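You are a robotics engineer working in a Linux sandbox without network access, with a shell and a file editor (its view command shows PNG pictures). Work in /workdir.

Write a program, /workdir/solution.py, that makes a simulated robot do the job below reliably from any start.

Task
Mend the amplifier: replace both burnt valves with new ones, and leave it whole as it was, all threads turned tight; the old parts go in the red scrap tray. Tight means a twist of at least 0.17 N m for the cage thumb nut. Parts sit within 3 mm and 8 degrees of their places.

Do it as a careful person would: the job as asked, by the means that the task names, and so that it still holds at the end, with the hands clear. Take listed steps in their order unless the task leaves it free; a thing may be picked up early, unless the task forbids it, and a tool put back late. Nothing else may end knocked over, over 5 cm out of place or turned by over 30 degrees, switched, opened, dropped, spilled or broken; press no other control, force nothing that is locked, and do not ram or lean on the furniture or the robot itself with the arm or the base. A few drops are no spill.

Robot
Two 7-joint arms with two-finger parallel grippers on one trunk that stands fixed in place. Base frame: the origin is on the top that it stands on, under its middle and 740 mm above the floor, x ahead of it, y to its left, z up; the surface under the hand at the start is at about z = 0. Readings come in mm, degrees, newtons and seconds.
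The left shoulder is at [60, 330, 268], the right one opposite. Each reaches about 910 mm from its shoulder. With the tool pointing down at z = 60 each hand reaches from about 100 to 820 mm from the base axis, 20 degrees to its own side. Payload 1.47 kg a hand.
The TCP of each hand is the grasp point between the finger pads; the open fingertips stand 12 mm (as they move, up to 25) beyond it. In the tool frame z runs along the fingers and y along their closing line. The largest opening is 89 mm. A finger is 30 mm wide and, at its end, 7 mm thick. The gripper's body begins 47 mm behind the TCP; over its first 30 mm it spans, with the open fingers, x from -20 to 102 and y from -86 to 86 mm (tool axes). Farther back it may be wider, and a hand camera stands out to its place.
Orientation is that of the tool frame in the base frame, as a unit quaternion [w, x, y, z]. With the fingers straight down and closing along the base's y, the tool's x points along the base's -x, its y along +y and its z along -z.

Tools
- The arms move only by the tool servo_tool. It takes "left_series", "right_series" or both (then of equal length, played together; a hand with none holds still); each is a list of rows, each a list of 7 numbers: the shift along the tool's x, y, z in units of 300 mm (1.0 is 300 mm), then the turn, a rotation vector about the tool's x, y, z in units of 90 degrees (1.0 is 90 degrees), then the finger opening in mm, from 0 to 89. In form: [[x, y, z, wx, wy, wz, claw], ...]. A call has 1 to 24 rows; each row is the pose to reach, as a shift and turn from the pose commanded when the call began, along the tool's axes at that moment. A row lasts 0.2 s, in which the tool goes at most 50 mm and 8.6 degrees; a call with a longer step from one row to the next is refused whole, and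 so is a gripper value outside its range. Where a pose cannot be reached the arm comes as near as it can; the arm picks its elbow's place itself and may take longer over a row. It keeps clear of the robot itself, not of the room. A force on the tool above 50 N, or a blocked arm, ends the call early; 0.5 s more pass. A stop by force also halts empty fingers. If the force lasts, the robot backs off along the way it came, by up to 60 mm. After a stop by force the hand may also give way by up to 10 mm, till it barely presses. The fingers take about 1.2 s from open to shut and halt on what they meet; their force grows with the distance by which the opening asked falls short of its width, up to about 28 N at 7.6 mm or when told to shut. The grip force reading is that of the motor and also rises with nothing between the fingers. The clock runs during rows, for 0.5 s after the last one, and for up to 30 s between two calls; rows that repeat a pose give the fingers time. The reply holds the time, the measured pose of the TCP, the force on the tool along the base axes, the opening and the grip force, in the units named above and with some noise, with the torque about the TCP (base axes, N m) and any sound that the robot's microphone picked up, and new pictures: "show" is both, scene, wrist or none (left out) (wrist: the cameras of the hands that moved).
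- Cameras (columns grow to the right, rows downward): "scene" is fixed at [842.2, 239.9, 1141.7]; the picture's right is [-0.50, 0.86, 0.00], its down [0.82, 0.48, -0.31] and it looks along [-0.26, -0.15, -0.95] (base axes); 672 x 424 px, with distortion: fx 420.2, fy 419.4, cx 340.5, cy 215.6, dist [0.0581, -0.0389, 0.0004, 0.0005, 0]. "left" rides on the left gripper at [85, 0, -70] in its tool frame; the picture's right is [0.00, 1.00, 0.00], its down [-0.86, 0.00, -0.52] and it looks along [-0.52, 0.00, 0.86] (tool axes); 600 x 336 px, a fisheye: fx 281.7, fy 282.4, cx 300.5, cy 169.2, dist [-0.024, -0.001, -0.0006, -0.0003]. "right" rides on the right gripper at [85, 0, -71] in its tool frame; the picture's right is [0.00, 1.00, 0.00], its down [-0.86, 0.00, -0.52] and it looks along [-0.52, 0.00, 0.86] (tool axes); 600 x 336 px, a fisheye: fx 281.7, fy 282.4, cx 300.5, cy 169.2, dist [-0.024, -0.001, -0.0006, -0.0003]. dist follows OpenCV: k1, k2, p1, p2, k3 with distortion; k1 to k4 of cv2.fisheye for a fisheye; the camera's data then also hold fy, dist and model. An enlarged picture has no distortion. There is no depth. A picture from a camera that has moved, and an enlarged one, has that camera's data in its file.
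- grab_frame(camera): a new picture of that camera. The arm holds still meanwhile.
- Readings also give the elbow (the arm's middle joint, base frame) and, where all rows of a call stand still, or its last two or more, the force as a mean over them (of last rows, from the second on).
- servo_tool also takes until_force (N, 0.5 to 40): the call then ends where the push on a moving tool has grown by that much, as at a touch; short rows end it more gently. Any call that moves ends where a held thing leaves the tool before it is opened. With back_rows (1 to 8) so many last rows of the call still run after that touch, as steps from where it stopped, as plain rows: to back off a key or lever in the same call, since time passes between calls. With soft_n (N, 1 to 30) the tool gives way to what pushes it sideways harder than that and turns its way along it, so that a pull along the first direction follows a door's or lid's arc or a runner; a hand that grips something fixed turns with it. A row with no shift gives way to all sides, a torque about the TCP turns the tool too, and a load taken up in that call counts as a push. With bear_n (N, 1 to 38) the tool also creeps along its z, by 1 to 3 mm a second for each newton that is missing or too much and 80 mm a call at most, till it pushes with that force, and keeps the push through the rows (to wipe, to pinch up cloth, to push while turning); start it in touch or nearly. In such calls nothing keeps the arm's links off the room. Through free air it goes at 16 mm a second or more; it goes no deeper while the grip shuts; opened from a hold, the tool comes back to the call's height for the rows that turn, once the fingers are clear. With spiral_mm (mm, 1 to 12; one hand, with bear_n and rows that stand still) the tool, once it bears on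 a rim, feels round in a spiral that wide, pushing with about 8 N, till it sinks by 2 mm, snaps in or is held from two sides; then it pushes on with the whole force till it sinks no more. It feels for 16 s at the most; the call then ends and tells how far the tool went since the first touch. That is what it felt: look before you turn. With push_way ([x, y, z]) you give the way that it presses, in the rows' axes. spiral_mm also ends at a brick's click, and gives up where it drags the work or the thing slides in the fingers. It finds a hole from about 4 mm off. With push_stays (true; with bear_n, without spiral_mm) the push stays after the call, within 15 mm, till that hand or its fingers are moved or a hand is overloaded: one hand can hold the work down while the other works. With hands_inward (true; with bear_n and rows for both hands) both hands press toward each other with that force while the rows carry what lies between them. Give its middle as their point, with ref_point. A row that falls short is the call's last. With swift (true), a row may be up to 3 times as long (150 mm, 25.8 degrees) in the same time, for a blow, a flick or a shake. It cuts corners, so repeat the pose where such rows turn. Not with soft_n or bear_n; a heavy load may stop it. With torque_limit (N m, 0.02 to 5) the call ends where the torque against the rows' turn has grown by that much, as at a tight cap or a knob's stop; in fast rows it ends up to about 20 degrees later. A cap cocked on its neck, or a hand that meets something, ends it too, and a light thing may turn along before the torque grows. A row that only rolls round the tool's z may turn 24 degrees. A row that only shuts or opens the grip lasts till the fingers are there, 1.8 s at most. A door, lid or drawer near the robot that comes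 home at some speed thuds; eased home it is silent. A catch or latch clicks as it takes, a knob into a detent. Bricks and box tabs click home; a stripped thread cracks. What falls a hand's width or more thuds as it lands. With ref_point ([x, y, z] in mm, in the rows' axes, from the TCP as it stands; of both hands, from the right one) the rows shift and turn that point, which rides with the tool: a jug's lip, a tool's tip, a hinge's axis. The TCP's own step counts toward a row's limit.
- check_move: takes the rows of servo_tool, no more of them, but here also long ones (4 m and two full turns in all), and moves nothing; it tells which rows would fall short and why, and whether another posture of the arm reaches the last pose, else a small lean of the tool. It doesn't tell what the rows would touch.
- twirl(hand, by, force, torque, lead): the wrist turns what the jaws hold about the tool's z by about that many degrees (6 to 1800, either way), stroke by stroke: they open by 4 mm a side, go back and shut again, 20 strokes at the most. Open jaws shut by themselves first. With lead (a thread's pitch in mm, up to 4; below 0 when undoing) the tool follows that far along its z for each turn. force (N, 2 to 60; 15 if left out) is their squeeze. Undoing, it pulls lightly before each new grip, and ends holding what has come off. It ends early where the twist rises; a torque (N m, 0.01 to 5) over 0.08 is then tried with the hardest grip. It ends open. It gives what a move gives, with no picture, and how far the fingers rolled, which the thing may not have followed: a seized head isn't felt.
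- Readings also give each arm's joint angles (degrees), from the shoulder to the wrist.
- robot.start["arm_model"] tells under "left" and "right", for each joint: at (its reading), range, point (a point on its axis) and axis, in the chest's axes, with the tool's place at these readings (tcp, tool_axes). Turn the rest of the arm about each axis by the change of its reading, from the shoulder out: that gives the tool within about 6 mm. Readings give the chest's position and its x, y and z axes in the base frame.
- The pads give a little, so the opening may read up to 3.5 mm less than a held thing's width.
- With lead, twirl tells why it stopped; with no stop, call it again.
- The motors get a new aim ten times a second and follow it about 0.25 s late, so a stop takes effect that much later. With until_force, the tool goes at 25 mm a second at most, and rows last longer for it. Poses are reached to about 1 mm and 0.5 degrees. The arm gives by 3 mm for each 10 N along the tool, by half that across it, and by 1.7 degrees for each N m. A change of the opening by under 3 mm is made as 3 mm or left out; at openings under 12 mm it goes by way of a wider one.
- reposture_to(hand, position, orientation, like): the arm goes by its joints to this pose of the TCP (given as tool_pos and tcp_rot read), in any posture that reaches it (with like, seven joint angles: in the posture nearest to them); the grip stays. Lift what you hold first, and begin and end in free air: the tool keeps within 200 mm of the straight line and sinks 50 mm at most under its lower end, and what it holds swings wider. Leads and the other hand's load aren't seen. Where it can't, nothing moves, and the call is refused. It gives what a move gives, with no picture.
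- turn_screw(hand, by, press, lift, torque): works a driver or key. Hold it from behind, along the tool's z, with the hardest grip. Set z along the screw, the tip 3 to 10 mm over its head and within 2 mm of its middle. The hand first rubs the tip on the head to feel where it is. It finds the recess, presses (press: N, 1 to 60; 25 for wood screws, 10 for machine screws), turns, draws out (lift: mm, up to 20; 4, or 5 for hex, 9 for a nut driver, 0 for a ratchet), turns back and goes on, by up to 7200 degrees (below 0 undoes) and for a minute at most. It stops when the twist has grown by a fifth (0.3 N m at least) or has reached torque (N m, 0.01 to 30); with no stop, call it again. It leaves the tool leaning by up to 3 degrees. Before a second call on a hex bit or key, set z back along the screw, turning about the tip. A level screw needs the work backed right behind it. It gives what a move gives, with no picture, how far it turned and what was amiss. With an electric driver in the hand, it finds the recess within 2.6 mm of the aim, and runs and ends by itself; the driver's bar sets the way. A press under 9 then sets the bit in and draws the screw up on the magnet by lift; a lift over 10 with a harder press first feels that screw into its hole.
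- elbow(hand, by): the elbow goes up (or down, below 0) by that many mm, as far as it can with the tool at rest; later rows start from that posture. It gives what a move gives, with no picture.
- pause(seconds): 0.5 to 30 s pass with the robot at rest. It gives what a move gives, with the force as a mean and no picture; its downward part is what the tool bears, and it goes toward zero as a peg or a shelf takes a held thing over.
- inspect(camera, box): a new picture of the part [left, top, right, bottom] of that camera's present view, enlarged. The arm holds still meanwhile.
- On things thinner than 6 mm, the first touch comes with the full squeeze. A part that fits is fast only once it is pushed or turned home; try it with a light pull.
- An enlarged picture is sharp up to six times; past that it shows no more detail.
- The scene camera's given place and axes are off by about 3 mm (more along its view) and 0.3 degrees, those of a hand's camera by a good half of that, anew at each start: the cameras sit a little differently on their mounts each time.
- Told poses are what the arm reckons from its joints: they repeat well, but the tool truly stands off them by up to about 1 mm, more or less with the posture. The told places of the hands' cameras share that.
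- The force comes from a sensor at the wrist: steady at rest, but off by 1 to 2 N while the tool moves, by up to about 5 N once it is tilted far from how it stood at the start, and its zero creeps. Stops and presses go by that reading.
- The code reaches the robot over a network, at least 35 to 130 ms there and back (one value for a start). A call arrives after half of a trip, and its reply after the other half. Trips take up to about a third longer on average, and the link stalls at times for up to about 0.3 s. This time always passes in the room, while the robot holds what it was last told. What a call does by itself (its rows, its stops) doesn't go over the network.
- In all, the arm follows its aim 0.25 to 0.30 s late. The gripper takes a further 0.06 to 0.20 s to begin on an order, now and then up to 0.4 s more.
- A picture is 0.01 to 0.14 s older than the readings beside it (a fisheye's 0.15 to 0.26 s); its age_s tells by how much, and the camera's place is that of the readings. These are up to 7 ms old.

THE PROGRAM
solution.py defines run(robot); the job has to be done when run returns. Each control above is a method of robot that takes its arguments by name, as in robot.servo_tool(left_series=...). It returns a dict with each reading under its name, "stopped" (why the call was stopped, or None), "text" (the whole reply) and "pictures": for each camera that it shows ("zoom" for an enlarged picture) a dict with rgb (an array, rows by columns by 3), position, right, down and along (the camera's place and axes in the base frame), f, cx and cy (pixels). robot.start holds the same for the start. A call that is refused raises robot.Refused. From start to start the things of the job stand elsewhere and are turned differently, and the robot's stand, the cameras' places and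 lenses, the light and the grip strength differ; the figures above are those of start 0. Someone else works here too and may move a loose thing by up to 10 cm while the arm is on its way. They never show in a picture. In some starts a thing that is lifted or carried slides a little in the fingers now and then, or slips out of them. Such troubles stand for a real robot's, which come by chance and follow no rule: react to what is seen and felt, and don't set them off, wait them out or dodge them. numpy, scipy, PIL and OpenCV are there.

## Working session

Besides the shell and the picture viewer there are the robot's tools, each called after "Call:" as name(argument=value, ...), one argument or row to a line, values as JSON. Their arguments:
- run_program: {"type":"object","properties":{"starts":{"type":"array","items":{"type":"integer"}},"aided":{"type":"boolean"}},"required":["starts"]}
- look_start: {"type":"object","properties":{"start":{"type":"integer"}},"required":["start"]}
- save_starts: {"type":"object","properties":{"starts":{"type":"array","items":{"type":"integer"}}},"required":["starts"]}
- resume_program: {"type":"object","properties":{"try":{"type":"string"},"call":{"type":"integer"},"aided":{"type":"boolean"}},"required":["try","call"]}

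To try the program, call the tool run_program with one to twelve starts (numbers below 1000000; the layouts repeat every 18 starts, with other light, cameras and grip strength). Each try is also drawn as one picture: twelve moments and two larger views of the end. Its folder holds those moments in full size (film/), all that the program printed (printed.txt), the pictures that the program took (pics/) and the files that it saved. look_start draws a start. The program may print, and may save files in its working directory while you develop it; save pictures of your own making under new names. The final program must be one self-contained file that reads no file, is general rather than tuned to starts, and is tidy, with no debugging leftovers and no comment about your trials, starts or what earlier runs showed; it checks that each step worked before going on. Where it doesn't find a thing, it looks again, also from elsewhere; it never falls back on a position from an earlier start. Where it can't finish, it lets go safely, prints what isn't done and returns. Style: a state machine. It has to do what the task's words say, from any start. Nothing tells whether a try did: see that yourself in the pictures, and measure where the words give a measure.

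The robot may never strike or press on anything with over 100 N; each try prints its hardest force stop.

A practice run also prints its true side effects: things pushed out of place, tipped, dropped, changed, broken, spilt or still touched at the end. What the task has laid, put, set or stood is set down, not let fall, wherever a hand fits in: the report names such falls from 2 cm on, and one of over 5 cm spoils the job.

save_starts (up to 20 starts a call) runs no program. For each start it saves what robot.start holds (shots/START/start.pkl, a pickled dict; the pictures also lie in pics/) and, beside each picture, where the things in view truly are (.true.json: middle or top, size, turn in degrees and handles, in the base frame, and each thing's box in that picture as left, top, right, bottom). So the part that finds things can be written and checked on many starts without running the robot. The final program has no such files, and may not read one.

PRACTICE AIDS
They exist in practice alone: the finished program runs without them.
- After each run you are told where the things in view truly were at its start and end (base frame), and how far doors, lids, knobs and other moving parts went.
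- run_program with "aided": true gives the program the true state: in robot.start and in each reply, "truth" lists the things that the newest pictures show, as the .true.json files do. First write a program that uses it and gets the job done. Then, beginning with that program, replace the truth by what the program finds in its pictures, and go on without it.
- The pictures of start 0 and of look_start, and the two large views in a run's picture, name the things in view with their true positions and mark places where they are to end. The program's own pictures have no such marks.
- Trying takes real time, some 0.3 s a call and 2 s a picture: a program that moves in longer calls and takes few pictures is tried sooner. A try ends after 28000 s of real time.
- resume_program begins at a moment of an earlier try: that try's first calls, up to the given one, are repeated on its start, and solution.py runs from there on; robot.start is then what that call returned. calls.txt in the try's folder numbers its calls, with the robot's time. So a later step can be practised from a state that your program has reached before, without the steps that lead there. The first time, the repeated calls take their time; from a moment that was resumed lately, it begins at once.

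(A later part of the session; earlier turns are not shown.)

```bash
cd /workdir
python3 - <<'E'
import json,pickle
for s in range(36):
    T=json.load(open(f'shots/{s}/pics/000_scene.true.json'))['things']
    d=pickle.load(open(f'shots/{s}/start.pkl','rb'))
    if s<18: print(s,d['left_joint angles'],d['right_joint angles'],d['left_tcp_rot'],d['right_tcp_rot'])
    else: print(s,[(t['centre'],t['yaw'],t['tilt']) for t in T if t['name'] in('new valve','amplifier chassis')],d['pictures']['scene']['position'],d['pictures']['scene']['f'],d['pictures']['left']['f'])
E
```

```text
0 [68.7, -52.7, -36.2, 125.8, -28.5, 99.6, -140.4] [-98.8, -63.4, 50.8, 110.7, 48.2, 111.8, 132.4] [0.0, 0.0, 1.0, 0.0] [0.0, 0.0, 1.0, 0.0]
1 [65.3, -42.8, -25.6, 122.2, -17.1, 97.4, -136.3] [48.2, -14.2, -10.1, 100.4, -2.5, 93.6, -141.8] [-0.001, 0.0, 1.0, -0.001] [0.0, 0.0, 1.0, 0.0]
2 [67.1, -32.2, -25.8, 110.3, -13.7, 99.0, -137.4] [43.7, -12.5, -5.7, 99.8, -1.3, 92.6, -141.8] [0.001, 0.0, 1.0, 0.0] [0.0, 0.001, 1.0, 0.0]
3 [62.7, -25.5, -23.2, 110.8, -9.8, 92.9, -138.9] [58.3, -20.0, -19.2, 108.6, -6.5, 90.4, -140.0] [0.0, 0.0, 1.0, 0.0] [0.0, -0.001, 1.0, 0.0]
4 [50.4, -33.0, -17.0, 124.7, -9.2, 87.3, -143.5] [56.4, -18.0, -17.7, 101.5, -5.4, 95.6, -141.0] [0.0, -0.001, 1.0, 0.0] [0.0, 0.001, 1.0, 0.001]
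5 [55.3, -32.5, -19.9, 123.5, -10.6, 87.4, -141.2] [49.0, -16.0, -11.0, 106.3, -3.0, 89.4, -141.5] [0.001, -0.001, 1.0, 0.0] [0.0, 0.001, 1.0, 0.001]
6 [68.0, -27.8, -26.4, 108.3, -12.1, 96.8, -137.3] [49.6, -17.1, -11.6, 112.4, -3.4, 84.3, -141.2] [0.0, 0.0, 1.0, 0.0] [0.001, 0.0, 1.0, 0.001]
7 [73.1, -41.3, -39.4, 119.4, -24.9, 94.4, -140.5] [43.6, -11.9, -6.0, 94.5, -1.3, 97.3, -142.5] [0.0, -0.001, 1.0, 0.0] [0.001, -0.001, 1.0, 0.0]
8 [69.2, -31.8, -27.7, 114.7, -14.2, 94.0, -135.9] [25.2, 10.8, 3.1, 82.8, -0.6, 86.4, -151.6] [0.0, 0.0, 1.0, 0.0] [0.001, 0.0, 1.0, 0.0]
9 [84.6, -44.9, -39.1, 104.7, -28.4, 110.5, -136.0] [78.3, -43.4, -51.6, 113.4, -32.7, 96.0, -147.9] [0.0, -0.001, 1.0, 0.0] [-0.001, 0.001, 1.0, 0.001]
10 [45.2, -25.5, -11.6, 110.4, -4.9, 94.6, -145.5] [57.8, -21.6, -19.4, 104.9, -6.8, 95.7, -140.9] [0.0, -0.001, 1.0, 0.0] [-0.002, 0.0, 1.0, 0.001]
11 [77.1, -38.7, -39.6, 110.3, -23.8, 100.5, -140.4] [60.5, -20.7, -21.1, 101.6, -7.4, 97.7, -140.4] [-0.001, 0.001, 1.0, 0.0] [0.0, -0.001, 1.0, -0.001]
12 [68.9, -44.3, -28.3, 126.1, -19.4, 94.4, -133.6] [107.9, -35.9, -80.4, 90.6, -35.5, 95.1, -153.9] [0.0, 0.0, 1.0, 0.0] [0.0, 0.001, 1.0, 0.0]
13 [67.3, -38.3, -25.7, 114.6, -15.9, 100.5, -136.4] [49.5, -16.3, -11.3, 114.9, -3.2, 81.1, -140.8] [0.0, 0.0, 1.0, 0.0] [0.0, 0.0, 1.0, 0.0]
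14 [62.7, -35.9, -25.1, 125.4, -14.5, 87.9, -137.6] [58.2, -21.6, -19.7, 112.7, -7.1, 87.9, -139.7] [0.0, 0.0, 1.0, 0.0] [-0.001, 0.002, 1.0, -0.001]
15 [69.9, -40.9, -37.4, 118.8, -23.5, 95.3, -142.4] [43.5, -13.4, -5.0, 109.8, -1.2, 83.5, -141.2] [0.0, 0.0, 1.0, 0.0] [0.0, -0.001, 1.0, 0.0]
16 [67.3, -37.6, -25.9, 115.4, -15.7, 99.0, -136.4] [60.5, -19.5, -21.0, 99.8, -7.0, 98.5, -140.4] [0.0, 0.001, 1.0, 0.0] [0.0, 0.0, 1.0, 0.0]
17 [64.7, -41.9, -48.4, 115.8, -30.0, 94.2, -157.7] [75.0, -63.5, -36.3, 127.3, -33.7, 107.5, -134.5] [0.0, -0.001, 1.0, -0.001] [0.0, 0.0, 1.0, 0.001]
18 [([532.0, 168.0, 77.0], 88.0, 0), ([510.0, -165.0, 16.0], -17.0, 92), ([666.0, -52.0, 15.0], 9.0, 92)] [1009.5 -107.3 1430.3] 570.0 281.7
19 [([621.0, 130.0, 77.0], 58.0, 0), ([673.0, -112.0, 15.0], 22.0, 92), ([691.0, -235.0, 15.0], -13.0, 92)] [ 841.3  -37.5 1086.6] 381.3 281.7
20 [([568.0, 88.0, 77.0], 102.0, 0), ([523.0, -355.0, 16.0], 41.0, 92), ([583.0, -237.0, 54.0], 80.0, 0)] [ 845.4  112.6 1139.1] 557.7 281.7
21 [([495.0, 60.0, 77.0], 112.0, 0), ([608.0, -277.0, 54.0], 85.0, 0), ([518.0, -187.0, 16.0], -98.0, 93)] [ 759.6   29.1 1125.4] 564.5 281.7
22 [([502.0, 38.0, 77.0], 85.0, 0), ([685.0, -267.0, 15.0], 175.0, 92), ([624.0, -250.0, 54.0], 87.0, 0)] [ 957.9   49.  1449.3] 570.0 281.7
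23 [([569.0, 65.0, 77.0], 65.0, 0), ([580.0, -267.0, 54.0], 90.0, 0), ([634.0, -249.0, 16.0], 161.0, 92)] [ 838.7  146.4 1078.1] 516.6 281.7
24 [([585.0, 65.0, 77.0], 98.0, 0), ([596.0, -294.0, 54.0], 87.0, 0), ([601.0, -220.0, 54.0], 87.0, 0)] [ 765.2  160.3 1083.9] 392.5 281.7
25 [([541.0, 87.0, 77.0], 135.0, 0), ([654.0, -310.0, 15.0], -76.0, 92), ([458.0, -209.0, 16.0], -50.0, 92)] [ 972.9  207.2 1087.2] 505.9 281.7
26 [([463.0, 96.0, 77.0], 89.0, 0), ([545.0, -296.0, 54.0], 95.0, 0), ([659.0, -199.0, 15.0], -90.0, 92)] [ 702.6   81.2 1117.7] 479.6 281.7
27 [([522.0, 124.0, 77.0], 74.0, 0), ([650.0, -261.0, 54.0], 98.0, 0), ([713.0, -220.0, 16.0], -9.0, 93)] [ 826.7   32.8 1169.3] 461.3 281.7
28 [([503.0, 77.0, 77.0], 68.0, 0), ([643.0, -322.0, 15.0], -29.0, 92), ([492.0, -335.0, 15.0], -72.0, 92)] [ 816.3  143.1 1174.3] 538.1 281.7
29 [([475.0, 80.0, 77.0], 92.0, 0), ([544.0, -262.0, 54.0], 79.0, 0), ([558.0, -189.0, 54.0], 79.0, 0)] [ 743.7 -152.  1096.3] 370.8 281.7
30 [([536.0, 140.0, 77.0], 82.0, 0), ([590.0, -282.0, 15.0], -99.0, 92), ([591.0, -75.0, 15.0], 91.0, 92)] [ 875.4  221.1 1156.4] 482.0 281.7
31 [([568.0, 68.0, 77.0], 88.0, 0), ([665.0, -236.0, 15.0], -3.0, 92), ([604.0, -138.0, 40.0], -40.0, 36)] [1099.   254.6 1410. ] 570.0 281.7
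32 [([617.0, 23.0, 77.0], 74.0, 0), ([573.0, -300.0, 15.0], -1.0, 92), ([631.0, -416.0, 15.0], -92.0, 92)] [ 847.1 -140.7 1151.4] 477.8 281.7
33 [([653.0, 92.0, 77.0], 85.0, 0), ([601.0, -313.0, 54.0], 95.0, 0), ([480.0, -233.0, 15.0], -79.0, 92)] [ 976.2   69.6 1074.8] 491.7 281.7
34 [([597.0, 65.0, 77.0], 113.0, 0), ([572.0, -324.0, 15.0], 81.0, 92), ([634.0, -165.0, 15.0], 178.0, 92)] [1207.  -864.8  826.8] 570.0 281.7
35 [([658.0, 166.0, 77.0], 92.0, 0), ([578.0, -137.0, 15.0], -7.0, 92), ([690.0, -87.0, 15.0], -8.0, 92)] [ 985.7 1122.3 1020.2] 540.1 281.7
```

```bash
cd /workdir
cat > src/a_geom.py <<'E'
import math

import cv2
import numpy as np
from scipy import ndimage, optimize
from scipy.spatial.transform import Rotation

EX, EY, EZ = np.eye(3)
DOWN = np.diag([-1.0, 1.0, -1.0])
HANDS = ("left", "right")


# ---------------------------------------------------------------- geometry

def vec(*values):
    return np.array(values, float)


def norm(v):
    return float(np.linalg.norm(v))


def unit(v):
    return np.asarray(v, float) / max(norm(v), 1e-12)


def wrap(degrees, period=360.0):
    return (degrees + period / 2) % period - period / 2


def turn(axis, degrees):
    return Rotation.from_rotvec(unit(axis) * math.radians(degrees)).as_matrix()


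def rotvec(R):
    return Rotation.from_matrix(R).as_rotvec(degrees=True)


def from_rotvec(w):
    return Rotation.from_rotvec(w, degrees=True).as_matrix()


def heading(v):
    return math.degrees(math.atan2(v[1], v[0]))


def level(degrees):
    return vec(math.cos(math.radians(degrees)), math.sin(math.radians(degrees)), 0)


def angle_between(a, b):
    return math.degrees(math.acos(np.clip(unit(a) @ unit(b), -1, 1)))


def axes_from(z, x):
    """The frame with this z whose x lies as near to the given x as it can."""
    z = unit(z)
    x = unit(x - (x @ z) * z)
    return np.column_stack([x, np.cross(z, x), z])


def pointing_down(camera_side, lean=0.0):
    """Tool axes with the camera at that heading; a lean swings the fingers toward the camera's side."""
    return axes_from(-EZ, level(camera_side)) @ turn(EY, lean)


class Pose:
    """A rigid placement: a frame's origin p and axes R."""

    def __init__(self, p, R):
        self.p, self.R = np.array(p, float), np.array(R, float)

    def __mul__(self, other):
        return Pose(self.p + self.R @ other.p, self.R @ other.R)

    def __call__(self, points):
        return np.asarray(points, float) @ self.R.T + self.p

    def inverse(self):
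        return Pose(-self.R.T @ self.p, self.R.T)

    def moved(self, shift):
        return Pose(self.p + shift, self.R)

    def advanced(self, distance):
        return self.moved(self.R[:, 2] * distance)

    def toward(self, other, share):
        w = rotvec(self.R.T @ other.R)
        return Pose(self.p + share * (other.p - self.p), self.R @ from_rotvec(share * w))

    def gap(self, other):
        return norm(other.p - self.p), norm(rotvec(self.R.T @ other.R))

    @property
    def yaw(self):
        return heading(self.R[:, 0])


def flat_pose(x, y, yaw, z=0.0):
    return Pose([x, y, z], turn(EZ, yaw))


E
cat > src/b_arm.py <<'E'
# ---------------------------------------------------------------- arms

class Setback(Exception):
    """A step did not work."""


class Kinematics:
    """One arm's joint chain, from the model that the robot gives at the start."""

    def __init__(self, model, chest):
        self.rest = np.array(model["at"], float)
        self.low, self.high = np.array(model["range"], float).T
        self.points = chest(model["point"])
        self.axes = np.array([unit(chest.R @ a) for a in model["axis"]])
        u, _, vt = np.linalg.svd(chest.R @ np.array(model["tool_axes"]).T)
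        self.tool = Pose(chest(model["tcp"]), u @ vt)
        self.shoulder = self.points[0]

    def forward(self, joints):
        """The tool's pose, and each joint's point and axis."""
        turns = Rotation.from_rotvec(self.axes * np.radians(joints - self.rest)[:, None]).as_matrix()
        p, R = np.zeros(3), np.eye(3)
        points, axes = np.empty((7, 3)), np.empty((7, 3))
        for i in range(7):
            points[i], axes[i] = p + R @ self.points[i], R @ self.axes[i]
            R = R @ turns[i]
            p = points[i] - R @ self.points[i]
        return Pose(p, R) * self.tool, points, axes

    def solve(self, pose, seed, margin=4.0, rounds=60):
        """Joint angles near the seed that reach the pose, or None."""
        joints = np.array(seed, float)
        for _ in range(rounds):
            tool, points, axes = self.forward(joints)
            error = np.r_[(pose.p - tool.p) / 300, np.radians(rotvec(pose.R @ tool.R.T))]
            if norm(error) < 2e-3:
                return joints
            J = np.vstack([np.cross(axes, tool.p - points).T / 300, axes.T])
            error *= min(1.0, 0.4 / norm(error))
            step = J.T @ np.linalg.solve(J @ J.T + 1e-3 * np.eye(6), error)
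            joints = np.clip(joints + np.degrees(step), self.low + margin, self.high - margin)
        return None


class Arm:
    """One hand: its readings, the pose it was last told, and its moves."""

    def __init__(self, link, side):
        self.link, self.side = link, side
        start = link.latest
        chest = Pose(start["chest position"], np.array(start["chest axes"]).T)
        self.chain = Kinematics(start["arm_model"][side], chest)
        self.aim = self.pose
        self.claw = min(89.0, self.opening)

    def reading(self, name):
        return np.array(self.link.latest[f"{self.side}_{name}"], float)

    @property
    def pose(self):
        w, x, y, z = self.reading("tcp_rot")
        return Pose(self.reading("tool_pos"), Rotation.from_quat([x, y, z, w]).as_matrix())

    @property
    def joints(self):
        return self.reading("joint angles")

    @property
    def force(self):
        return self.reading("wrist_force")

    @property
    def torque(self):
        return self.reading("wrist_torque")

    @property
    def opening(self):
        return float(self.reading("opening"))

    def play(self, steps, **options):
        """Runs (pose, opening) rows. Returns why the call was stopped, or None."""
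        for first in range(0, len(steps), 24):
            part, rows, roll = steps[first:first + 24], [], np.zeros(3)
            for pose, claw in part:
                shift = self.aim.inverse() * pose
                w = rotvec(shift.R)
                if norm(w) > 1e-6 and norm(w - roll) > 180:
                    w = w - 360 * unit(w)
                roll = w
                rows.append([*map(float, shift.p / 300), *map(float, w / 90), float(claw)])
            stopped = self.link.call("servo_tool", **{f"{self.side}_series": rows}, **options)["stopped"]
            self.aim, self.claw = part[-1]
            distance, angle = self.aim.gap(self.pose)
            if stopped or distance > 12 or angle > 4 or "bear_n" in options or "soft_n" in options:
                self.aim = self.pose
            if stopped:
                return stopped
        return None

    def line(self, start, end, claw, step=45.0, twist=8.0):
        distance, angle = start.gap(end)
        count = max(1, math.ceil(distance / step), math.ceil(angle / twist))
        return [(start.toward(end, k / count), claw) for k in range(1, count + 1)]

    def go(self, *poses, claw=None, step=45.0, twist=8.0, rest=0, **options):
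        """Moves through the poses on straight lines."""
        claw = self.claw if claw is None else claw
        steps, start = [], self.aim
        for pose in poses:
            steps += self.line(start, pose, claw, step, twist)
            start = pose
        return self.play(steps + steps[-1:] * rest, **options)

    def grip(self, claw, rest=0):
        self.play([(self.aim, claw)] * (1 + rest))
        return self.opening

    def rolls(self, start, degrees, claw, advance=0.0, twist=23.5):
        count = max(1, math.ceil(abs(degrees) / twist))
        return [(start * Pose(EZ * advance * k / count, turn(EZ, degrees * k / count)), claw)
                for k in range(1, count + 1)]

    def roll_room(self):
        """How far the wrist can roll about the tool's z: (back, forth), the first one negative."""
        tool, _, axes = self.chain.forward(self.joints)
        ends = np.sign(axes[6] @ tool.R[:, 2]) * (vec(self.chain.low[6], self.chain.high[6]) - self.joints[6])
        return ends.min(), ends.max()

    def swing_to(self, pose, joints):
        """Goes to the pose by the joints, in the posture nearest to the given one."""
        x, y, z, w = Rotation.from_matrix(pose.R).as_quat()
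        reply = self.link.call("reposture_to", hand=self.side, position=[float(v) for v in pose.p],
                               orientation=[float(v) for v in (w, x, y, z)], like=[float(v) for v in joints])
        self.aim = self.pose
        return reply["stopped"]


class Link:
    """The robot's controls, with the newest readings kept."""

    def __init__(self, robot):
        self.robot, self.latest = robot, dict(robot.start)

    def call(self, control, **arguments):
        reply = getattr(self.robot, control)(**arguments)
        self.latest.update(reply)
        return reply


E
cat > src/dev.py <<'E'
# ---- development only
import time, pickle, os, json
_call = Link.call
def _traced(self, control, **k):
    t = time.time(); t0 = self.latest['time_s']
    r = _call(self, control, **k)
    self.n = getattr(self, 'n', 0) + 1
    hs = [h for h in HANDS if h + '_series' in k or k.get('hand') == h]
    s = f"#{self.n} t={self.latest['time_s']:.1f} (+{self.latest['time_s']-t0:.1f} real {time.time()-t:.1f}) {control[:6]}"
    for h in hs:
        L = self.latest
        s += f" {h[0]}[{len(k.get(h+'_series',[]))}] {L[h+'_tool_pos']} F{L[h+'_wrist_force']} T{L[h+'_wrist_torque']} op {L[h+'_opening']}/{L[h+'_grip_force']} j7 {L[h+'_joint angles'][6]}"
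    ex = [l[:160] for l in r['text'].split('\n') if l and not l.startswith(('left_', 'right_', 'chest', 'time_s', 'left joints', 'right joints', 'truth'))]
    if control in ('inspect', 'grab_frame'):
        key = 'zoom' if control == 'inspect' else k['camera']
        s += ' ' + k['camera']; ex = []
        pickle.dump({'pic': r['pictures'][key], 'camera': k['camera'], 'state': {a: b for a, b in self.latest.items() if a not in ('pictures', 'arm_model')}}, open(f'p{self.n:03d}.pkl', 'wb'))
    print(s, *ex, flush=True)
    return r
Link.call = _traced
def things(link, name): return [t for t in link.latest['truth'] if t['name'] == name]
def show(link, name): print('   truth', name, [(t.get('centre'), t['yaw'], t.get('tilt')) for t in things(link, name)])
def model_of(robot):
    if 'arm_model' not in robot.start:
        robot.start['arm_model'] = pickle.load(open('/workdir/shots/0/start.pkl', 'rb'))['arm_model']
def project(pic,P):
    P=np.atleast_2d(np.array(P,float))-pic['position']
    c=np.stack([P@pic['right'],P@pic['down'],P@pic['along']],1)
    fy=pic.get('fy',pic['f']); m=pic.get('model')
    if m=='fisheye':
        r=np.hypot(c[:,0],c[:,1]); th=np.arctan2(r,c[:,2]); k=pic['dist']
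        td=th*(1+k[0]*th**2+k[1]*th**4+k[2]*th**6+k[3]*th**8)
        sc=td/np.maximum(r,1e-9); x,y=c[:,0]*sc,c[:,1]*sc
    else:
        x,y=c[:,0]/c[:,2],c[:,1]/c[:,2]
        if m=='radial':
            k1,k2,p1,p2,k3=pic['dist']; r2=x*x+y*y; g=1+k1*r2+k2*r2**2+k3*r2**3
            x,y=x*g+2*p1*x*y+p2*(r2+2*x*x),y*g+p1*(r2+2*y*y)+2*p2*x*y
    return np.stack([pic['f']*x+pic['cx'],fy*y+pic['cy']],1)
def zoom_at(link, cam, P, radius):
    pic = link.call('grab_frame', camera=cam)['pictures'][cam]
    u, v = project(pic, P)[0]; half = max(12, radius * pic['f'] / norm(np.array(P) - pic['position']))
    H, W = pic['rgb'].shape[:2]
    return link.call('inspect', camera=cam, box=[int(max(0, u - half)), int(max(0, v - half)), int(min(W, u + half)), int(min(H, v + half))])['pictures']['zoom']

E
cat > src/e3.py <<'E'
def run(robot):
    print('wall', time.time())
    link = Link(robot); L, R = Arm(link, 'left'), Arm(link, 'right')
    cage = things(link, 'valve cage')[0]; yaw = cage['yaw']
    nuts = sorted([np.array(t['centre']) for t in things(link, 'cage thumb nut')], key=lambda p: p[1])
    R.go(Pose([400, -380, 380], DOWN))
    n = nuts[1]
    L.go(Pose([n[0], n[1], 380], DOWN))
    print(L.joints, L.roll_room(), L.chain.forward(L.joints)[0].p)
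    lo, hi = L.roll_room()
    L.play(L.rolls(L.aim, hi - 8, 36))
    top = Pose([n[0], n[1], 170], L.aim.R)
    L.go(top.advanced(-25), top, rest=1)
    for k in range(14):
        lo, hi = L.roll_room()
        a = lo + 8
        L.grip(10)
        start = L.aim
        L.play(L.rolls(start, a, 10, advance=0.8 * a / 360))
        end = L.aim
        L.go(end.advanced(-1.5), rest=1)
        if L.force[2] > -2: break
        L.play([(end, 10), (end, 34)] + L.rolls(end, -a, 34))
        if k % 3 == 0:
            link.call('grab_frame', camera='left'); show(link, 'cage thumb nut')
    print('strokes', k + 1)
    L.go(L.aim.advanced(-8), step=4)
    zoom_at(link, 'left', L.pose.advanced(20).p, 30); show(link, 'cage thumb nut')
    L.go(L.aim.advanced(-30))
    zoom_at(link, 'left', n, 20)
    print('wall', time.time())
E
cat src/a_geom.py src/b_arm.py src/dev.py src/e3.py > solution.py
```

```text
(no output)
```

Call:
run_program(
  starts=[6,11],
  aided=true,
)

```text
start 6: the program ran to its end; ended at 18 s after 13 calls; force stops 0; side effects: none; picture: runs/005_start6/film.png
truly, at the start (base frame, mm): amplifier chassis middle [585.0, 65.0, 77.0], turned 98.0 degrees; valve cage middle [579.0, 64.0, 96.0], turned 98.0 degrees; new valve middle [596.0, -294.0, 54.0], turned 87.0 degrees; new valve middle [601.0, -220.0, 54.0], turned 87.0 degrees; cage thumb nut middle [588.0, -3.0, 149.0], turned 98.0 degrees; cage thumb nut middle [569.0, 131.0, 149.0], turned 98.0 degrees; burnt valve middle [582.0, 38.0, 84.0], turned 98.0 degrees; burnt valve middle [575.0, 90.0, 84.0], turned 98.0 degrees; red scrap tray top [612.0, 371.0, 3.0], turned 96.0 degrees; amplifier leaflet middle [221.0, 31.0, 133.0], turned 105.0 degrees; valve block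 middle [598.0, -257.0, 12.0], turned 87.0 degrees
truly, at the end (base frame, mm): amplifier chassis middle [584.0, 65.0, 77.0], turned 98.0 degrees; valve cage middle [578.0, 64.0, 96.0], turned 98.0 degrees; new valve middle [596.0, -294.0, 54.0], turned 87.0 degrees; new valve middle [601.0, -220.0, 54.0], turned 87.0 degrees; cage thumb nut middle [588.0, -3.0, 149.0], turned 98.0 degrees; cage thumb nut middle [568.0, 131.0, 149.0], turned 91.0 degrees; burnt valve middle [582.0, 38.0, 84.0], turned 98.0 degrees; burnt valve middle [574.0, 90.0, 84.0], turned 98.0 degrees; red scrap tray top [612.0, 371.0, 3.0], turned 96.0 degrees; red scrap tray middle [612.0, 371.0, 15.0], turned 96.0 degrees; green band t-shirt middle [411.0, -544.0, 46.0], its own corners (two of the hem, then the upper outer ends) [[313.0, -501.0, 2.0], [345.0, -520.0, 1.0], [315.0, -584.0, 30.0], [315.0, -569.0, 4.0]], the middle of its top edge [470.0, -565.0, 79.0], 13% lying open; amplifier leaflet middle [221.0, 31.0, 133.0], turned 105.0 degrees; valve block middle [598.0, -257.0, 12.0], turned 87.0 degrees; orange jack plug middle [348.0, 446.0, 16.0], turned 1.0 degrees
wall 1798635461.5102892
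#1 t=2.8 (+2.8 real 4.6) servo_ r[7] [399.9, -379.7, 380.4] F[-0.1, 0.0, -0.1] T[-0.01, -0.02, -0.01] op 88.9/0.1 j7 -170.9
#2 t=5.3 (+2.5 real 4.2) servo_ l[5] [568.4, 131.1, 380.6] F[0.2, 0.0, 0.4] T[0.0, 0.04, 0.0] op 88.9/0.1 j7 -167.2
[  53.8   20.3  -43.8   71.2   14.    93.9 -167.2] (np.float64(-342.2), np.float64(7.800000000000011)) [568.26602416 131.17372987 380.00905791]
#3 t=7.5 (+2.2 real 3.9) servo_ l[1] [568.4, 131.1, 379.4] F[0.2, 0.4, 0.3] T[-0.06, 0.03, 0.0] op 36.1/0.1 j7 -167.2
#4 t=9.5 (+2.0 real 3.9) servo_ l[7] [567.9, 130.6, 170.0] F[0.7, 0.0, 0.1] T[0.0, 0.1, 0.0] op 36.1/0.0 j7 -170.6
#5 t=10.9 (+1.4 real 3.9) servo_ l[1] [568.9, 131.3, 170.0] F[0.1, 0.0, 0.3] T[0.12, 0.08, 0.05] op 24.9/28.1 j7 -170.7
#6 t=14.6 (+3.7 real 13.7) servo_ l[15] [569.1, 131.9, 171.2] F[4.1, 3.4, -0.1] T[-0.06, 0.04, -0.03] op 24.9/27.9 j7 141.3
#7 t=15.6 (+1.0 real 3.5) servo_ l[2] [569.1, 131.9, 171.2] F[4.3, 3.6, -1.5] T[-0.12, -0.03, -0.03] op 24.9/28.3 j7 141.2
strokes 1
#8 t=16.6 (+1.0 real 3.5) servo_ l[2] [568.5, 132.1, 171.8] F[8.3, 4.0, -12.7] T[-0.09, -0.09, -0.02] op 24.4/27.7 j7 141.4
#9 t=16.6 (+0.0 real 2.7) grab_f left
#10 t=16.6 (+0.0 real 1.3) inspec left
   truth cage thumb nut [([588.0, -3.0, 149.0], 98.0, 0), ([569.0, 131.0, 149.0], 81.0, 0)]
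#11 t=17.8 (+1.2 real 2.8) servo_ l[1] [568.2, 130.7, 211.1] F[0.3, 0.4, 0.4] T[-0.05, 0.05, 0.0] op 9.7/0.0 j7 142.7 stopped in row 1 (left hand): the held thing left the tool; the commanded pose is now the measured one
#12 t=17.8 (+0.0 real 1.1) grab_f left
#13 t=17.8 (+0.0 real 1.0) inspec left
wall 1798635511.4883256

start 11: the program ran to its end; ended at 58 s after 31 calls; force stops 0; side effects: none; picture: runs/005_start11/film.png
truly, at the start (base frame, mm): amplifier chassis middle [475.0, 80.0, 77.0], turned 92.0 degrees; valve cage middle [469.0, 80.0, 96.0], turned 92.0 degrees; new valve middle [544.0, -262.0, 54.0], turned 79.0 degrees; new valve middle [558.0, -189.0, 54.0], turned 79.0 degrees; cage thumb nut middle [471.0, 12.0, 149.0], turned 92.0 degrees; cage thumb nut middle [467.0, 148.0, 149.0], turned 92.0 degrees; burnt valve middle [470.0, 54.0, 84.0], turned 92.0 degrees; burnt valve middle [468.0, 106.0, 84.0], turned 92.0 degrees; red scrap tray top [581.0, 387.0, 3.0], turned 104.0 degrees; amplifier leaflet middle [222.0, 22.0, 133.0], turned 75.0 degrees; orange jack plug middle [348.0, 446.0, 16.0], turned 1.0 degrees; orange jack plug middle [314.0, 446.0, 16.0], turned 0.0 degrees
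truly, at the end (base frame, mm): amplifier chassis middle [475.0, 80.0, 77.0], turned 92.0 degrees; valve cage middle [468.0, 80.0, 96.0], turned 92.0 degrees; new valve middle [544.0, -262.0, 54.0], turned 79.0 degrees; new valve middle [558.0, -189.0, 54.0], turned 79.0 degrees; cage thumb nut middle [470.0, 12.0, 149.0], turned 92.0 degrees; cage thumb nut middle [466.0, 148.0, 153.0], turned -13.0 degrees; burnt valve middle [469.0, 54.0, 84.0], turned 92.0 degrees; burnt valve middle [467.0, 106.0, 84.0], turned 92.0 degrees; red scrap tray top [581.0, 387.0, 3.0], turned 104.0 degrees; amplifier leaflet middle [222.0, 22.0, 133.0], turned 75.0 degrees; red scrap tray middle [581.0, 387.0, 15.0], turned 104.0 degrees; green band t-shirt middle [412.0, -544.0, 46.0], its own corners (two of the hem, then the upper outer ends) [[313.0, -501.0, 2.0], [345.0, -519.0, 1.0], [315.0, -583.0, 30.0], [315.0, -569.0, 4.0]], the middle of its top edge [470.0, -565.0, 79.0], 13% lying open; orange jack plug middle [348.0, 446.0, 16.0], turned 1.0 degrees; orange jack plug middle [314.0, 446.0, 16.0], turned 0.0 degrees; blue jack plug middle [274.0, 446.0, 16.0], turned 178.0 degrees; valve block middle [551.0, -226.0, 12.0], turned 79.0 degrees
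-175.0
#11 t=23.1 (+3.7 real 13.3) servo_ l[15] [466.7, 147.1, 171.4] F[-1.5, -3.5, -0.1] T[0.07, 0.01, -0.02] op 24.8/27.8 j7 167.7
#12 t=24.1 (+1.0 real 3.7) servo_ l[2] [466.7, 147.1, 171.4] F[0.4, -4.3, -4.1] T[0.0, -0.04, -0.02] op 24.8/28.2 j7 167.8
#13 t=28.5 (+4.4 real 9.2) servo_ l[17] [467.3, 147.8, 171.4] F[0.1, -0.6, -0.2] T[0.09, 0.02, 0.0] op 34.0/0.0 j7 -175.1
#14 t=29.9 (+1.4 real 4.6) servo_ l[1] [467.1, 147.3, 171.5] F[-0.8, -2.8, 0.3] T[0.06, 0.02, 0.01] op 24.0/28.3 j7 -175.0
#15 t=33.5 (+3.6 real 15.9) servo_ l[15] [467.6, 146.8, 172.3] F[0.7, -4.8, -0.1] T[0.05, 0.05, -0.02] op 23.2/28.1 j7 167.2
#16 t=34.6 (+1.1 real 3.3) servo_ l[2] [467.6, 146.8, 172.3] F[3.0, -3.9, -3.8] T[-0.05, -0.02, -0.02] op 23.2/28.2 j7 167.2
#17 t=39.0 (+4.4 real 7.6) servo_ l[17] [468.1, 148.0, 172.8] F[0.2, -0.6, 0.0] T[0.09, 0.03, -0.01] op 34.4/0.0 j7 -175.7
#18 t=40.4 (+1.4 real 3.8) servo_ l[1] [467.5, 147.4, 172.6] F[-0.7, -2.7, 0.1] T[0.02, 0.06, -0.02] op 24.8/27.5 j7 -175.2
#19 t=44.0 (+3.6 real 12.3) servo_ l[15] [467.1, 146.9, 173.6] F[-1.5, -3.1, 0.1] T[0.02, 0.05, -0.03] op 24.8/28.0 j7 167.5
#20 t=45.0 (+1.0 real 3.1) servo_ l[2] [467.1, 146.9, 173.6] F[-0.4, -4.1, -2.0] T[0.02, 0.04, -0.03] op 24.8/28.1 j7 167.6
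#21 t=49.2 (+4.2 real 7.5) servo_ l[17] [467.2, 148.2, 173.4] F[0.2, -0.3, -0.1] T[0.04, 0.03, 0.0] op 34.0/0.2 j7 -175.4
#22 t=49.2 (+0.0 real 1.5) grab_f left
   truth cage thumb nut [([471.0, 12.0, 149.0], 92.0, 0), ([467.0, 148.0, 152.0], 15.0, 0)]
#23 t=50.5 (+1.3 real 3.0) servo_ l[1] [466.9, 147.5, 173.3] F[-0.7, -2.9, 0.1] T[0.03, 0.04, -0.01] op 24.4/27.8 j7 -175.3
#24 t=54.2 (+3.7 real 13.5) servo_ l[15] [465.6, 148.3, 173.9] F[-6.7, -0.2, 3.0] T[0.04, 0.21, -0.03] op 23.2/28.3 j7 167.4
#25 t=55.2 (+1.0 real 3.7) servo_ l[2] [465.6, 148.3, 173.9] F[-5.3, -0.4, 0.7] T[0.09, 0.18, -0.03] op 23.2/28.3 j7 167.5
strokes 5
#26 t=56.2 (+1.0 real 4.0) servo_ l[2] [465.6, 148.3, 174.0] F[1.6, -3.5, -15.9] T[0.02, 0.0, 0.0] op 23.2/28.5 j7 167.6
#27 t=56.2 (+0.0 real 1.9) grab_f left
#28 t=56.2 (+0.0 real 1.5) inspec left
   truth cage thumb nut [([471.0, 12.0, 149.0], 92.0, 0), ([467.0, 148.0, 153.0], -13.0, 0)]
#29 t=57.4 (+1.2 real 2.7) servo_ l[1] [468.4, 148.0, 215.5] F[-0.3, -0.5, 0.1] T[0.08, -0.03, -0.01] op 9.6/0.1 j7 167.2 stopped in row 1 (left hand): the held thing left the tool; the commanded pose is now the measured one
#30 t=57.4 (+0.0 real 1.1) grab_f left
#31 t=57.4 (+0.0 real 1.0) inspec left
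wall 1798635631.487942
```

```bash
cd /workdir
cat > src/e4.py <<'E'
def run(robot):
    print(robot.start.keys()); model_of(robot)
    link = Link(robot); L, R = Arm(link, 'left'), Arm(link, 'right')
    c = vec(466.4, 148.0, 174.0)
    for k in range(14):
        lo, hi = L.roll_room()
        end = Pose(c, axes_from(-EZ, L.aim.R[:, 0]))
        L.play([(end, 10), (end, 33)] + L.rolls(end, hi - 3, 33) )
        lo, hi = L.roll_room()
        a = lo + 3
        start = L.aim
        st = [(start, 10)] + L.rolls(start, a, 10, advance=0.8 * a / 360)
        end = st[-1][0]; c = end.p
        L.play(st + [(end.advanced(-3), 10)] * 2)
        if L.pose.p[2] - c[2] > 1.8: break
    print('strokes', k + 1)
    link.call('grab_frame', camera='left'); show(link, 'cage thumb nut')
    L.go(L.aim.advanced(-8), step=4)
    zoom_at(link, 'left', L.pose.advanced(20).p, 30); show(link, 'cage thumb nut')
    L.go(L.aim.advanced(-30))
    zoom_at(link, 'left', [466, 148, 150], 20)
E
cat src/a_geom.py src/b_arm.py src/dev.py src/e4.py > solution.py; tail -8 runs/005_start11/calls.txt
```

```text
24 54.2 s servo_tool
25 55.2 s servo_tool
26 56.2 s servo_tool
27 56.3 s grab_frame
28 56.4 s inspect
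29 57.4 s servo_tool
30 57.4 s grab_frame
31 57.5 s inspect
```

Call:
resume_program(
  try="005_start11",
  call=25,
  aided=true,
)

```text
start 11: the program ran to its end; ended at 67 s after 9 calls; force stops 0; side effects: none; picture: runs/006_start11/film.png
truly, at the start (base frame, mm): amplifier chassis middle [475.0, 80.0, 77.0], turned 92.0 degrees; valve cage middle [469.0, 80.0, 96.0], turned 92.0 degrees; new valve middle [544.0, -262.0, 54.0], turned 79.0 degrees; new valve middle [558.0, -189.0, 54.0], turned 79.0 degrees; cage thumb nut middle [471.0, 12.0, 149.0], turned 92.0 degrees; cage thumb nut middle [467.0, 148.0, 149.0], turned 92.0 degrees; burnt valve middle [470.0, 54.0, 84.0], turned 92.0 degrees; burnt valve middle [468.0, 106.0, 84.0], turned 92.0 degrees; red scrap tray top [581.0, 387.0, 3.0], turned 104.0 degrees; amplifier leaflet middle [222.0, 22.0, 133.0], turned 75.0 degrees; orange jack plug middle [348.0, 446.0, 16.0], turned 1.0 degrees; orange jack plug middle [314.0, 446.0, 16.0], turned 0.0 degrees
truly, at the end (base frame, mm): amplifier chassis middle [476.0, 80.0, 77.0], turned 92.0 degrees; valve cage middle [469.0, 80.0, 96.0], turned 92.0 degrees; new valve middle [544.0, -262.0, 54.0], turned 79.0 degrees; new valve middle [558.0, -189.0, 54.0], turned 79.0 degrees; cage thumb nut middle [471.0, 12.0, 149.0], turned 92.0 degrees; cage thumb nut middle [467.0, 148.0, 154.0], turned -15.0 degrees; burnt valve middle [470.0, 54.0, 84.0], turned 92.0 degrees; burnt valve middle [468.0, 106.0, 84.0], turned 92.0 degrees; red scrap tray top [581.0, 387.0, 3.0], turned 104.0 degrees; amplifier leaflet middle [222.0, 22.0, 133.0], turned 75.0 degrees; red scrap tray middle [581.0, 387.0, 15.0], turned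 104.0 degrees; green band t-shirt middle [412.0, -544.0, 46.0], its own corners (two of the hem, then the upper outer ends) [[313.0, -501.0, 2.0], [345.0, -519.0, 1.0], [315.0, -583.0, 30.0], [315.0, -569.0, 4.0]], the middle of its top edge [470.0, -565.0, 79.0], 13% lying open; orange jack plug middle [348.0, 446.0, 16.0], turned 1.0 degrees; orange jack plug middle [314.0, 446.0, 16.0], turned 0.0 degrees; blue jack plug middle [274.0, 446.0, 16.0], turned 178.0 degrees; valve block middle [551.0, -226.0, 12.0], turned 79.0 degrees
dict_keys(['stopped', 'text', 'time_s', 'left_tool_pos', 'left_tcp_rot', 'left_wrist_force', 'left_wrist_torque', 'left_opening', 'left_grip_force', 'left_joint angles', 'left_elbow', 'right_tool_pos', 'right_tcp_rot', 'right_wrist_force', 'right_wrist_torque', 'right_opening', 'right_grip_force', 'right_joint angles', 'right_elbow', "left joints allow a turn about the tool's z of", 'chest position', 'chest axes', 'truth', 'pictures', 'arm_model'])
#1 t=59.6 (+4.4 real 8.5) servo_ l[17] [467.9, 148.2, 175.5] F[0.0, -0.4, 0.0] T[0.07, -0.01, 0.01] op 33.2/0.2 j7 -172.8
#2 t=64.3 (+4.7 real 15.4) servo_ l[18] [467.7, 146.7, 176.8] F[1.9, -3.7, -5.5] T[0.05, -0.12, -0.02] op 24.8/27.8 j7 172.7
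strokes 1
#3 t=64.3 (+0.0 real 2.5) grab_f left
   truth cage thumb nut [([471.0, 12.0, 149.0], 92.0, 0), ([467.0, 148.0, 154.0], -28.0, 0)]
#4 t=65.4 (+1.1 real 3.5) servo_ l[2] [467.0, 147.2, 177.9] F[7.4, -5.8, -17.6] T[-0.02, -0.14, -0.02] op 24.8/27.8 j7 172.5
#5 t=65.4 (+0.0 real 1.4) grab_f left
#6 t=65.4 (+0.0 real 1.3) inspec left
   truth cage thumb nut [([471.0, 12.0, 149.0], 92.0, 0), ([467.0, 148.0, 154.0], -27.0, 0)]
#7 t=66.5 (+1.1 real 2.7) servo_ l[1] [468.0, 147.9, 218.6] F[0.1, -0.3, 0.2] T[0.05, 0.01, -0.01] op 10.4/0.1 j7 172.1 stopped in row 1 (left hand): the held thing left the tool; the commanded pose is now the measured one
#8 t=66.5 (+0.0 real 1.1) grab_f left
#9 t=66.5 (+0.0 real 1.0) inspec left
```

```bash
cd /workdir; tail -10 runs/006_start11/calls.txt; cat > src/e4.py <<'E'
def run(robot):
    link = Link(robot); L, R = Arm(link, 'left'), Arm(link, 'right')
    L.grip(33, rest=1)
    c = vec(467.2, 147.8, 174.0)
    L.aim = L.pose
    end = Pose(c, axes_from(-EZ, L.aim.R[:, 0]))
    L.go(end, rest=1)
    for k in range(10):
        lo, hi = L.roll_room()
        end = Pose(c, L.aim.R)
        L.play([(end, L.claw), (end, 33)] + L.rolls(end, hi - 3, 33) )
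        lo, hi = L.roll_room()
        a = lo + 3
        start = L.aim
        st = [(start, 10)] + L.rolls(start, a, 10, advance=0.8 * a / 360)
        end = st[-1][0]; c = end.p
        L.play(st + [(end.advanced(-3), 10)] * 3)
        if L.force[2] > -1.5: break
    print('strokes', k + 1)
    link.call('grab_frame', camera='left'); show(link, 'cage thumb nut')
    L.go(L.aim.advanced(-8), step=4, rest=2)
    if L.force[2] < -4: return
    zoom_at(link, 'left', L.pose.advanced(20).p, 30); show(link, 'cage thumb nut')
    L.go(L.aim.advanced(-30))
    zoom_at(link, 'left', [466, 148, 150], 20)
E
cat src/a_geom.py src/b_arm.py src/dev.py src/e4.py > solution.py
```

```text
25 55.2 s servo_tool
26 59.6 s servo_tool
27 64.3 s servo_tool
28 64.3 s grab_frame
29 65.4 s servo_tool
30 65.5 s grab_frame
31 65.6 s inspect
32 66.5 s servo_tool
33 66.6 s grab_frame
34 66.7 s inspect
```

Call:
resume_program(
  try="006_start11",
  call=27,
  aided=true,
)

```text
start 11: the program ran to its end; ended at 78 s after 11 calls; force stops 0; side effects: head nut1 is still touched; picture: runs/007_start11/film.png
truly, at the start (base frame, mm): amplifier chassis middle [475.0, 80.0, 77.0], turned 92.0 degrees; valve cage middle [469.0, 80.0, 96.0], turned 92.0 degrees; new valve middle [544.0, -262.0, 54.0], turned 79.0 degrees; new valve middle [558.0, -189.0, 54.0], turned 79.0 degrees; cage thumb nut middle [471.0, 12.0, 149.0], turned 92.0 degrees; cage thumb nut middle [467.0, 148.0, 149.0], turned 92.0 degrees; burnt valve middle [470.0, 54.0, 84.0], turned 92.0 degrees; burnt valve middle [468.0, 106.0, 84.0], turned 92.0 degrees; red scrap tray top [581.0, 387.0, 3.0], turned 104.0 degrees; amplifier leaflet middle [222.0, 22.0, 133.0], turned 75.0 degrees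; orange jack plug middle [348.0, 446.0, 16.0], turned 1.0 degrees; orange jack plug middle [314.0, 446.0, 16.0], turned 0.0 degrees
truly, at the end (base frame, mm): amplifier chassis middle [476.0, 80.0, 77.0], turned 92.0 degrees; valve cage middle [469.0, 80.0, 96.0], turned 92.0 degrees; new valve middle [544.0, -262.0, 54.0], turned 79.0 degrees; new valve middle [558.0, -189.0, 54.0], turned 79.0 degrees; cage thumb nut middle [471.0, 12.0, 149.0], turned 92.0 degrees; cage thumb nut middle [468.0, 150.0, 197.0], turned -43.0 degrees; burnt valve middle [470.0, 54.0, 84.0], turned 92.0 degrees; burnt valve middle [468.0, 106.0, 84.0], turned 92.0 degrees; red scrap tray top [581.0, 387.0, 3.0], turned 104.0 degrees; amplifier leaflet middle [222.0, 22.0, 133.0], turned 75.0 degrees; red scrap tray middle [581.0, 387.0, 15.0], turned 104.0 degrees; green band t-shirt middle [412.0, -544.0, 46.0], its own corners (two of the hem, then the upper outer ends) [[313.0, -501.0, 2.0], [345.0, -519.0, 1.0], [315.0, -583.0, 30.0], [315.0, -569.0, 4.0]], the middle of its top edge [470.0, -565.0, 79.0], 13% lying open; orange jack plug middle [348.0, 446.0, 16.0], turned 1.0 degrees; orange jack plug middle [314.0, 446.0, 16.0], turned 0.0 degrees; blue jack plug middle [274.0, 446.0, 16.0], turned 178.0 degrees; valve block middle [551.0, -226.0, 12.0], turned 79.0 degrees
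#1 t=65.9 (+1.6 real 3.9) servo_ l[2] [467.8, 146.7, 176.6] F[-0.4, -0.4, -0.1] T[0.06, -0.05, 0.0] op 32.8/0.0 j7 172.7
#2 t=66.9 (+1.0 real 2.0) servo_ l[2] [467.8, 149.2, 177.0] F[0.3, -0.6, -0.1] T[0.1, 0.03, 0.0] op 32.8/0.0 j7 172.5
#3 t=70.9 (+4.0 real 7.1) servo_ l[17] [467.4, 149.1, 176.7] F[0.1, -0.3, 0.1] T[0.06, 0.01, 0.01] op 32.8/0.0 j7 -172.4
#4 t=75.7 (+4.8 real 15.0) servo_ l[19] [467.2, 148.3, 180.7] F[-0.8, -2.6, 0.2] T[-0.04, 0.02, 0.0] op 24.4/28.4 j7 172.1
strokes 1
#5 t=75.7 (+0.0 real 1.4) grab_f left
   truth cage thumb nut [([471.0, 12.0, 149.0], 92.0, 0), ([468.0, 149.0, 158.0], -43.0, 0)]
#6 t=77.2 (+1.5 real 3.6) servo_ l[4] [467.0, 149.2, 188.6] F[-0.1, -0.3, -0.7] T[0.06, -0.02, 0.0] op 24.4/27.7 j7 172.0
#7 t=77.2 (+0.0 real 1.2) grab_f left
#8 t=77.2 (+0.0 real 1.1) inspec left
   truth cage thumb nut [([471.0, 12.0, 149.0], 92.0, 0), ([467.0, 150.0, 166.0], -43.0, 0)]
#9 t=78.3 (+1.1 real 2.2) servo_ l[1] [467.7, 149.7, 219.2] F[0.2, -0.6, -0.4] T[0.1, 0.03, 0.0] op 24.4/27.7 j7 171.6
#10 t=78.3 (+0.0 real 1.0) grab_f left
#11 t=78.3 (+0.0 real 0.9) inspec left
```

```bash
cd /workdir; R=runs/007_start11; ls $R/pics | head -30; cat > pk.py <<'E'
import sys,pickle,cv2,numpy as np
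# pk.py out cols scale run n1 n2 ... : montage of saved pictures
out,cols,sc,run=sys.argv[1],int(sys.argv[2]),float(sys.argv[3]),sys.argv[4]
ims=[]
for n in sys.argv[5:]:
    r=run
    if ':' in n: r,n=n.split(':')
    import glob; r=glob.glob(f'/workdir/runs/{r}*')[0]
    i=pickle.load(open(f'{r}/p{int(n):03d}.pkl','rb'))['pic']['rgb'][:,:,::-1].copy()
    i=cv2.resize(i,None,fx=sc,fy=sc,interpolation=cv2.INTER_AREA if sc<1 else cv2.INTER_CUBIC)
    cv2.putText(i,n,(3,14),0,.5,(0,255,0),1); ims.append(i)
rows=[]
for k in range(0,len(ims),cols):
    r=ims[k:k+cols]; h=max(i.shape[0] for i in r)
    rows.append(np.hstack([cv2.copyMakeBorder(i,0,h-i.shape[0]+2,0,2,0) for i in r]))
w=max(r.shape[1] for r in rows)
cv2.imwrite(out,np.vstack([cv2.copyMakeBorder(r,0,0,0,w-r.shape[1],0) for r in rows]))
E
python3 pk.py v/a.png 2 0.9 007 7 10 8 11
```

```text
046_left.json
046_left.png
049_left.json
049_left.png
050_zoom.json
050_zoom.png
052_left.json
052_left.png
053_zoom.json
053_zoom.png
```

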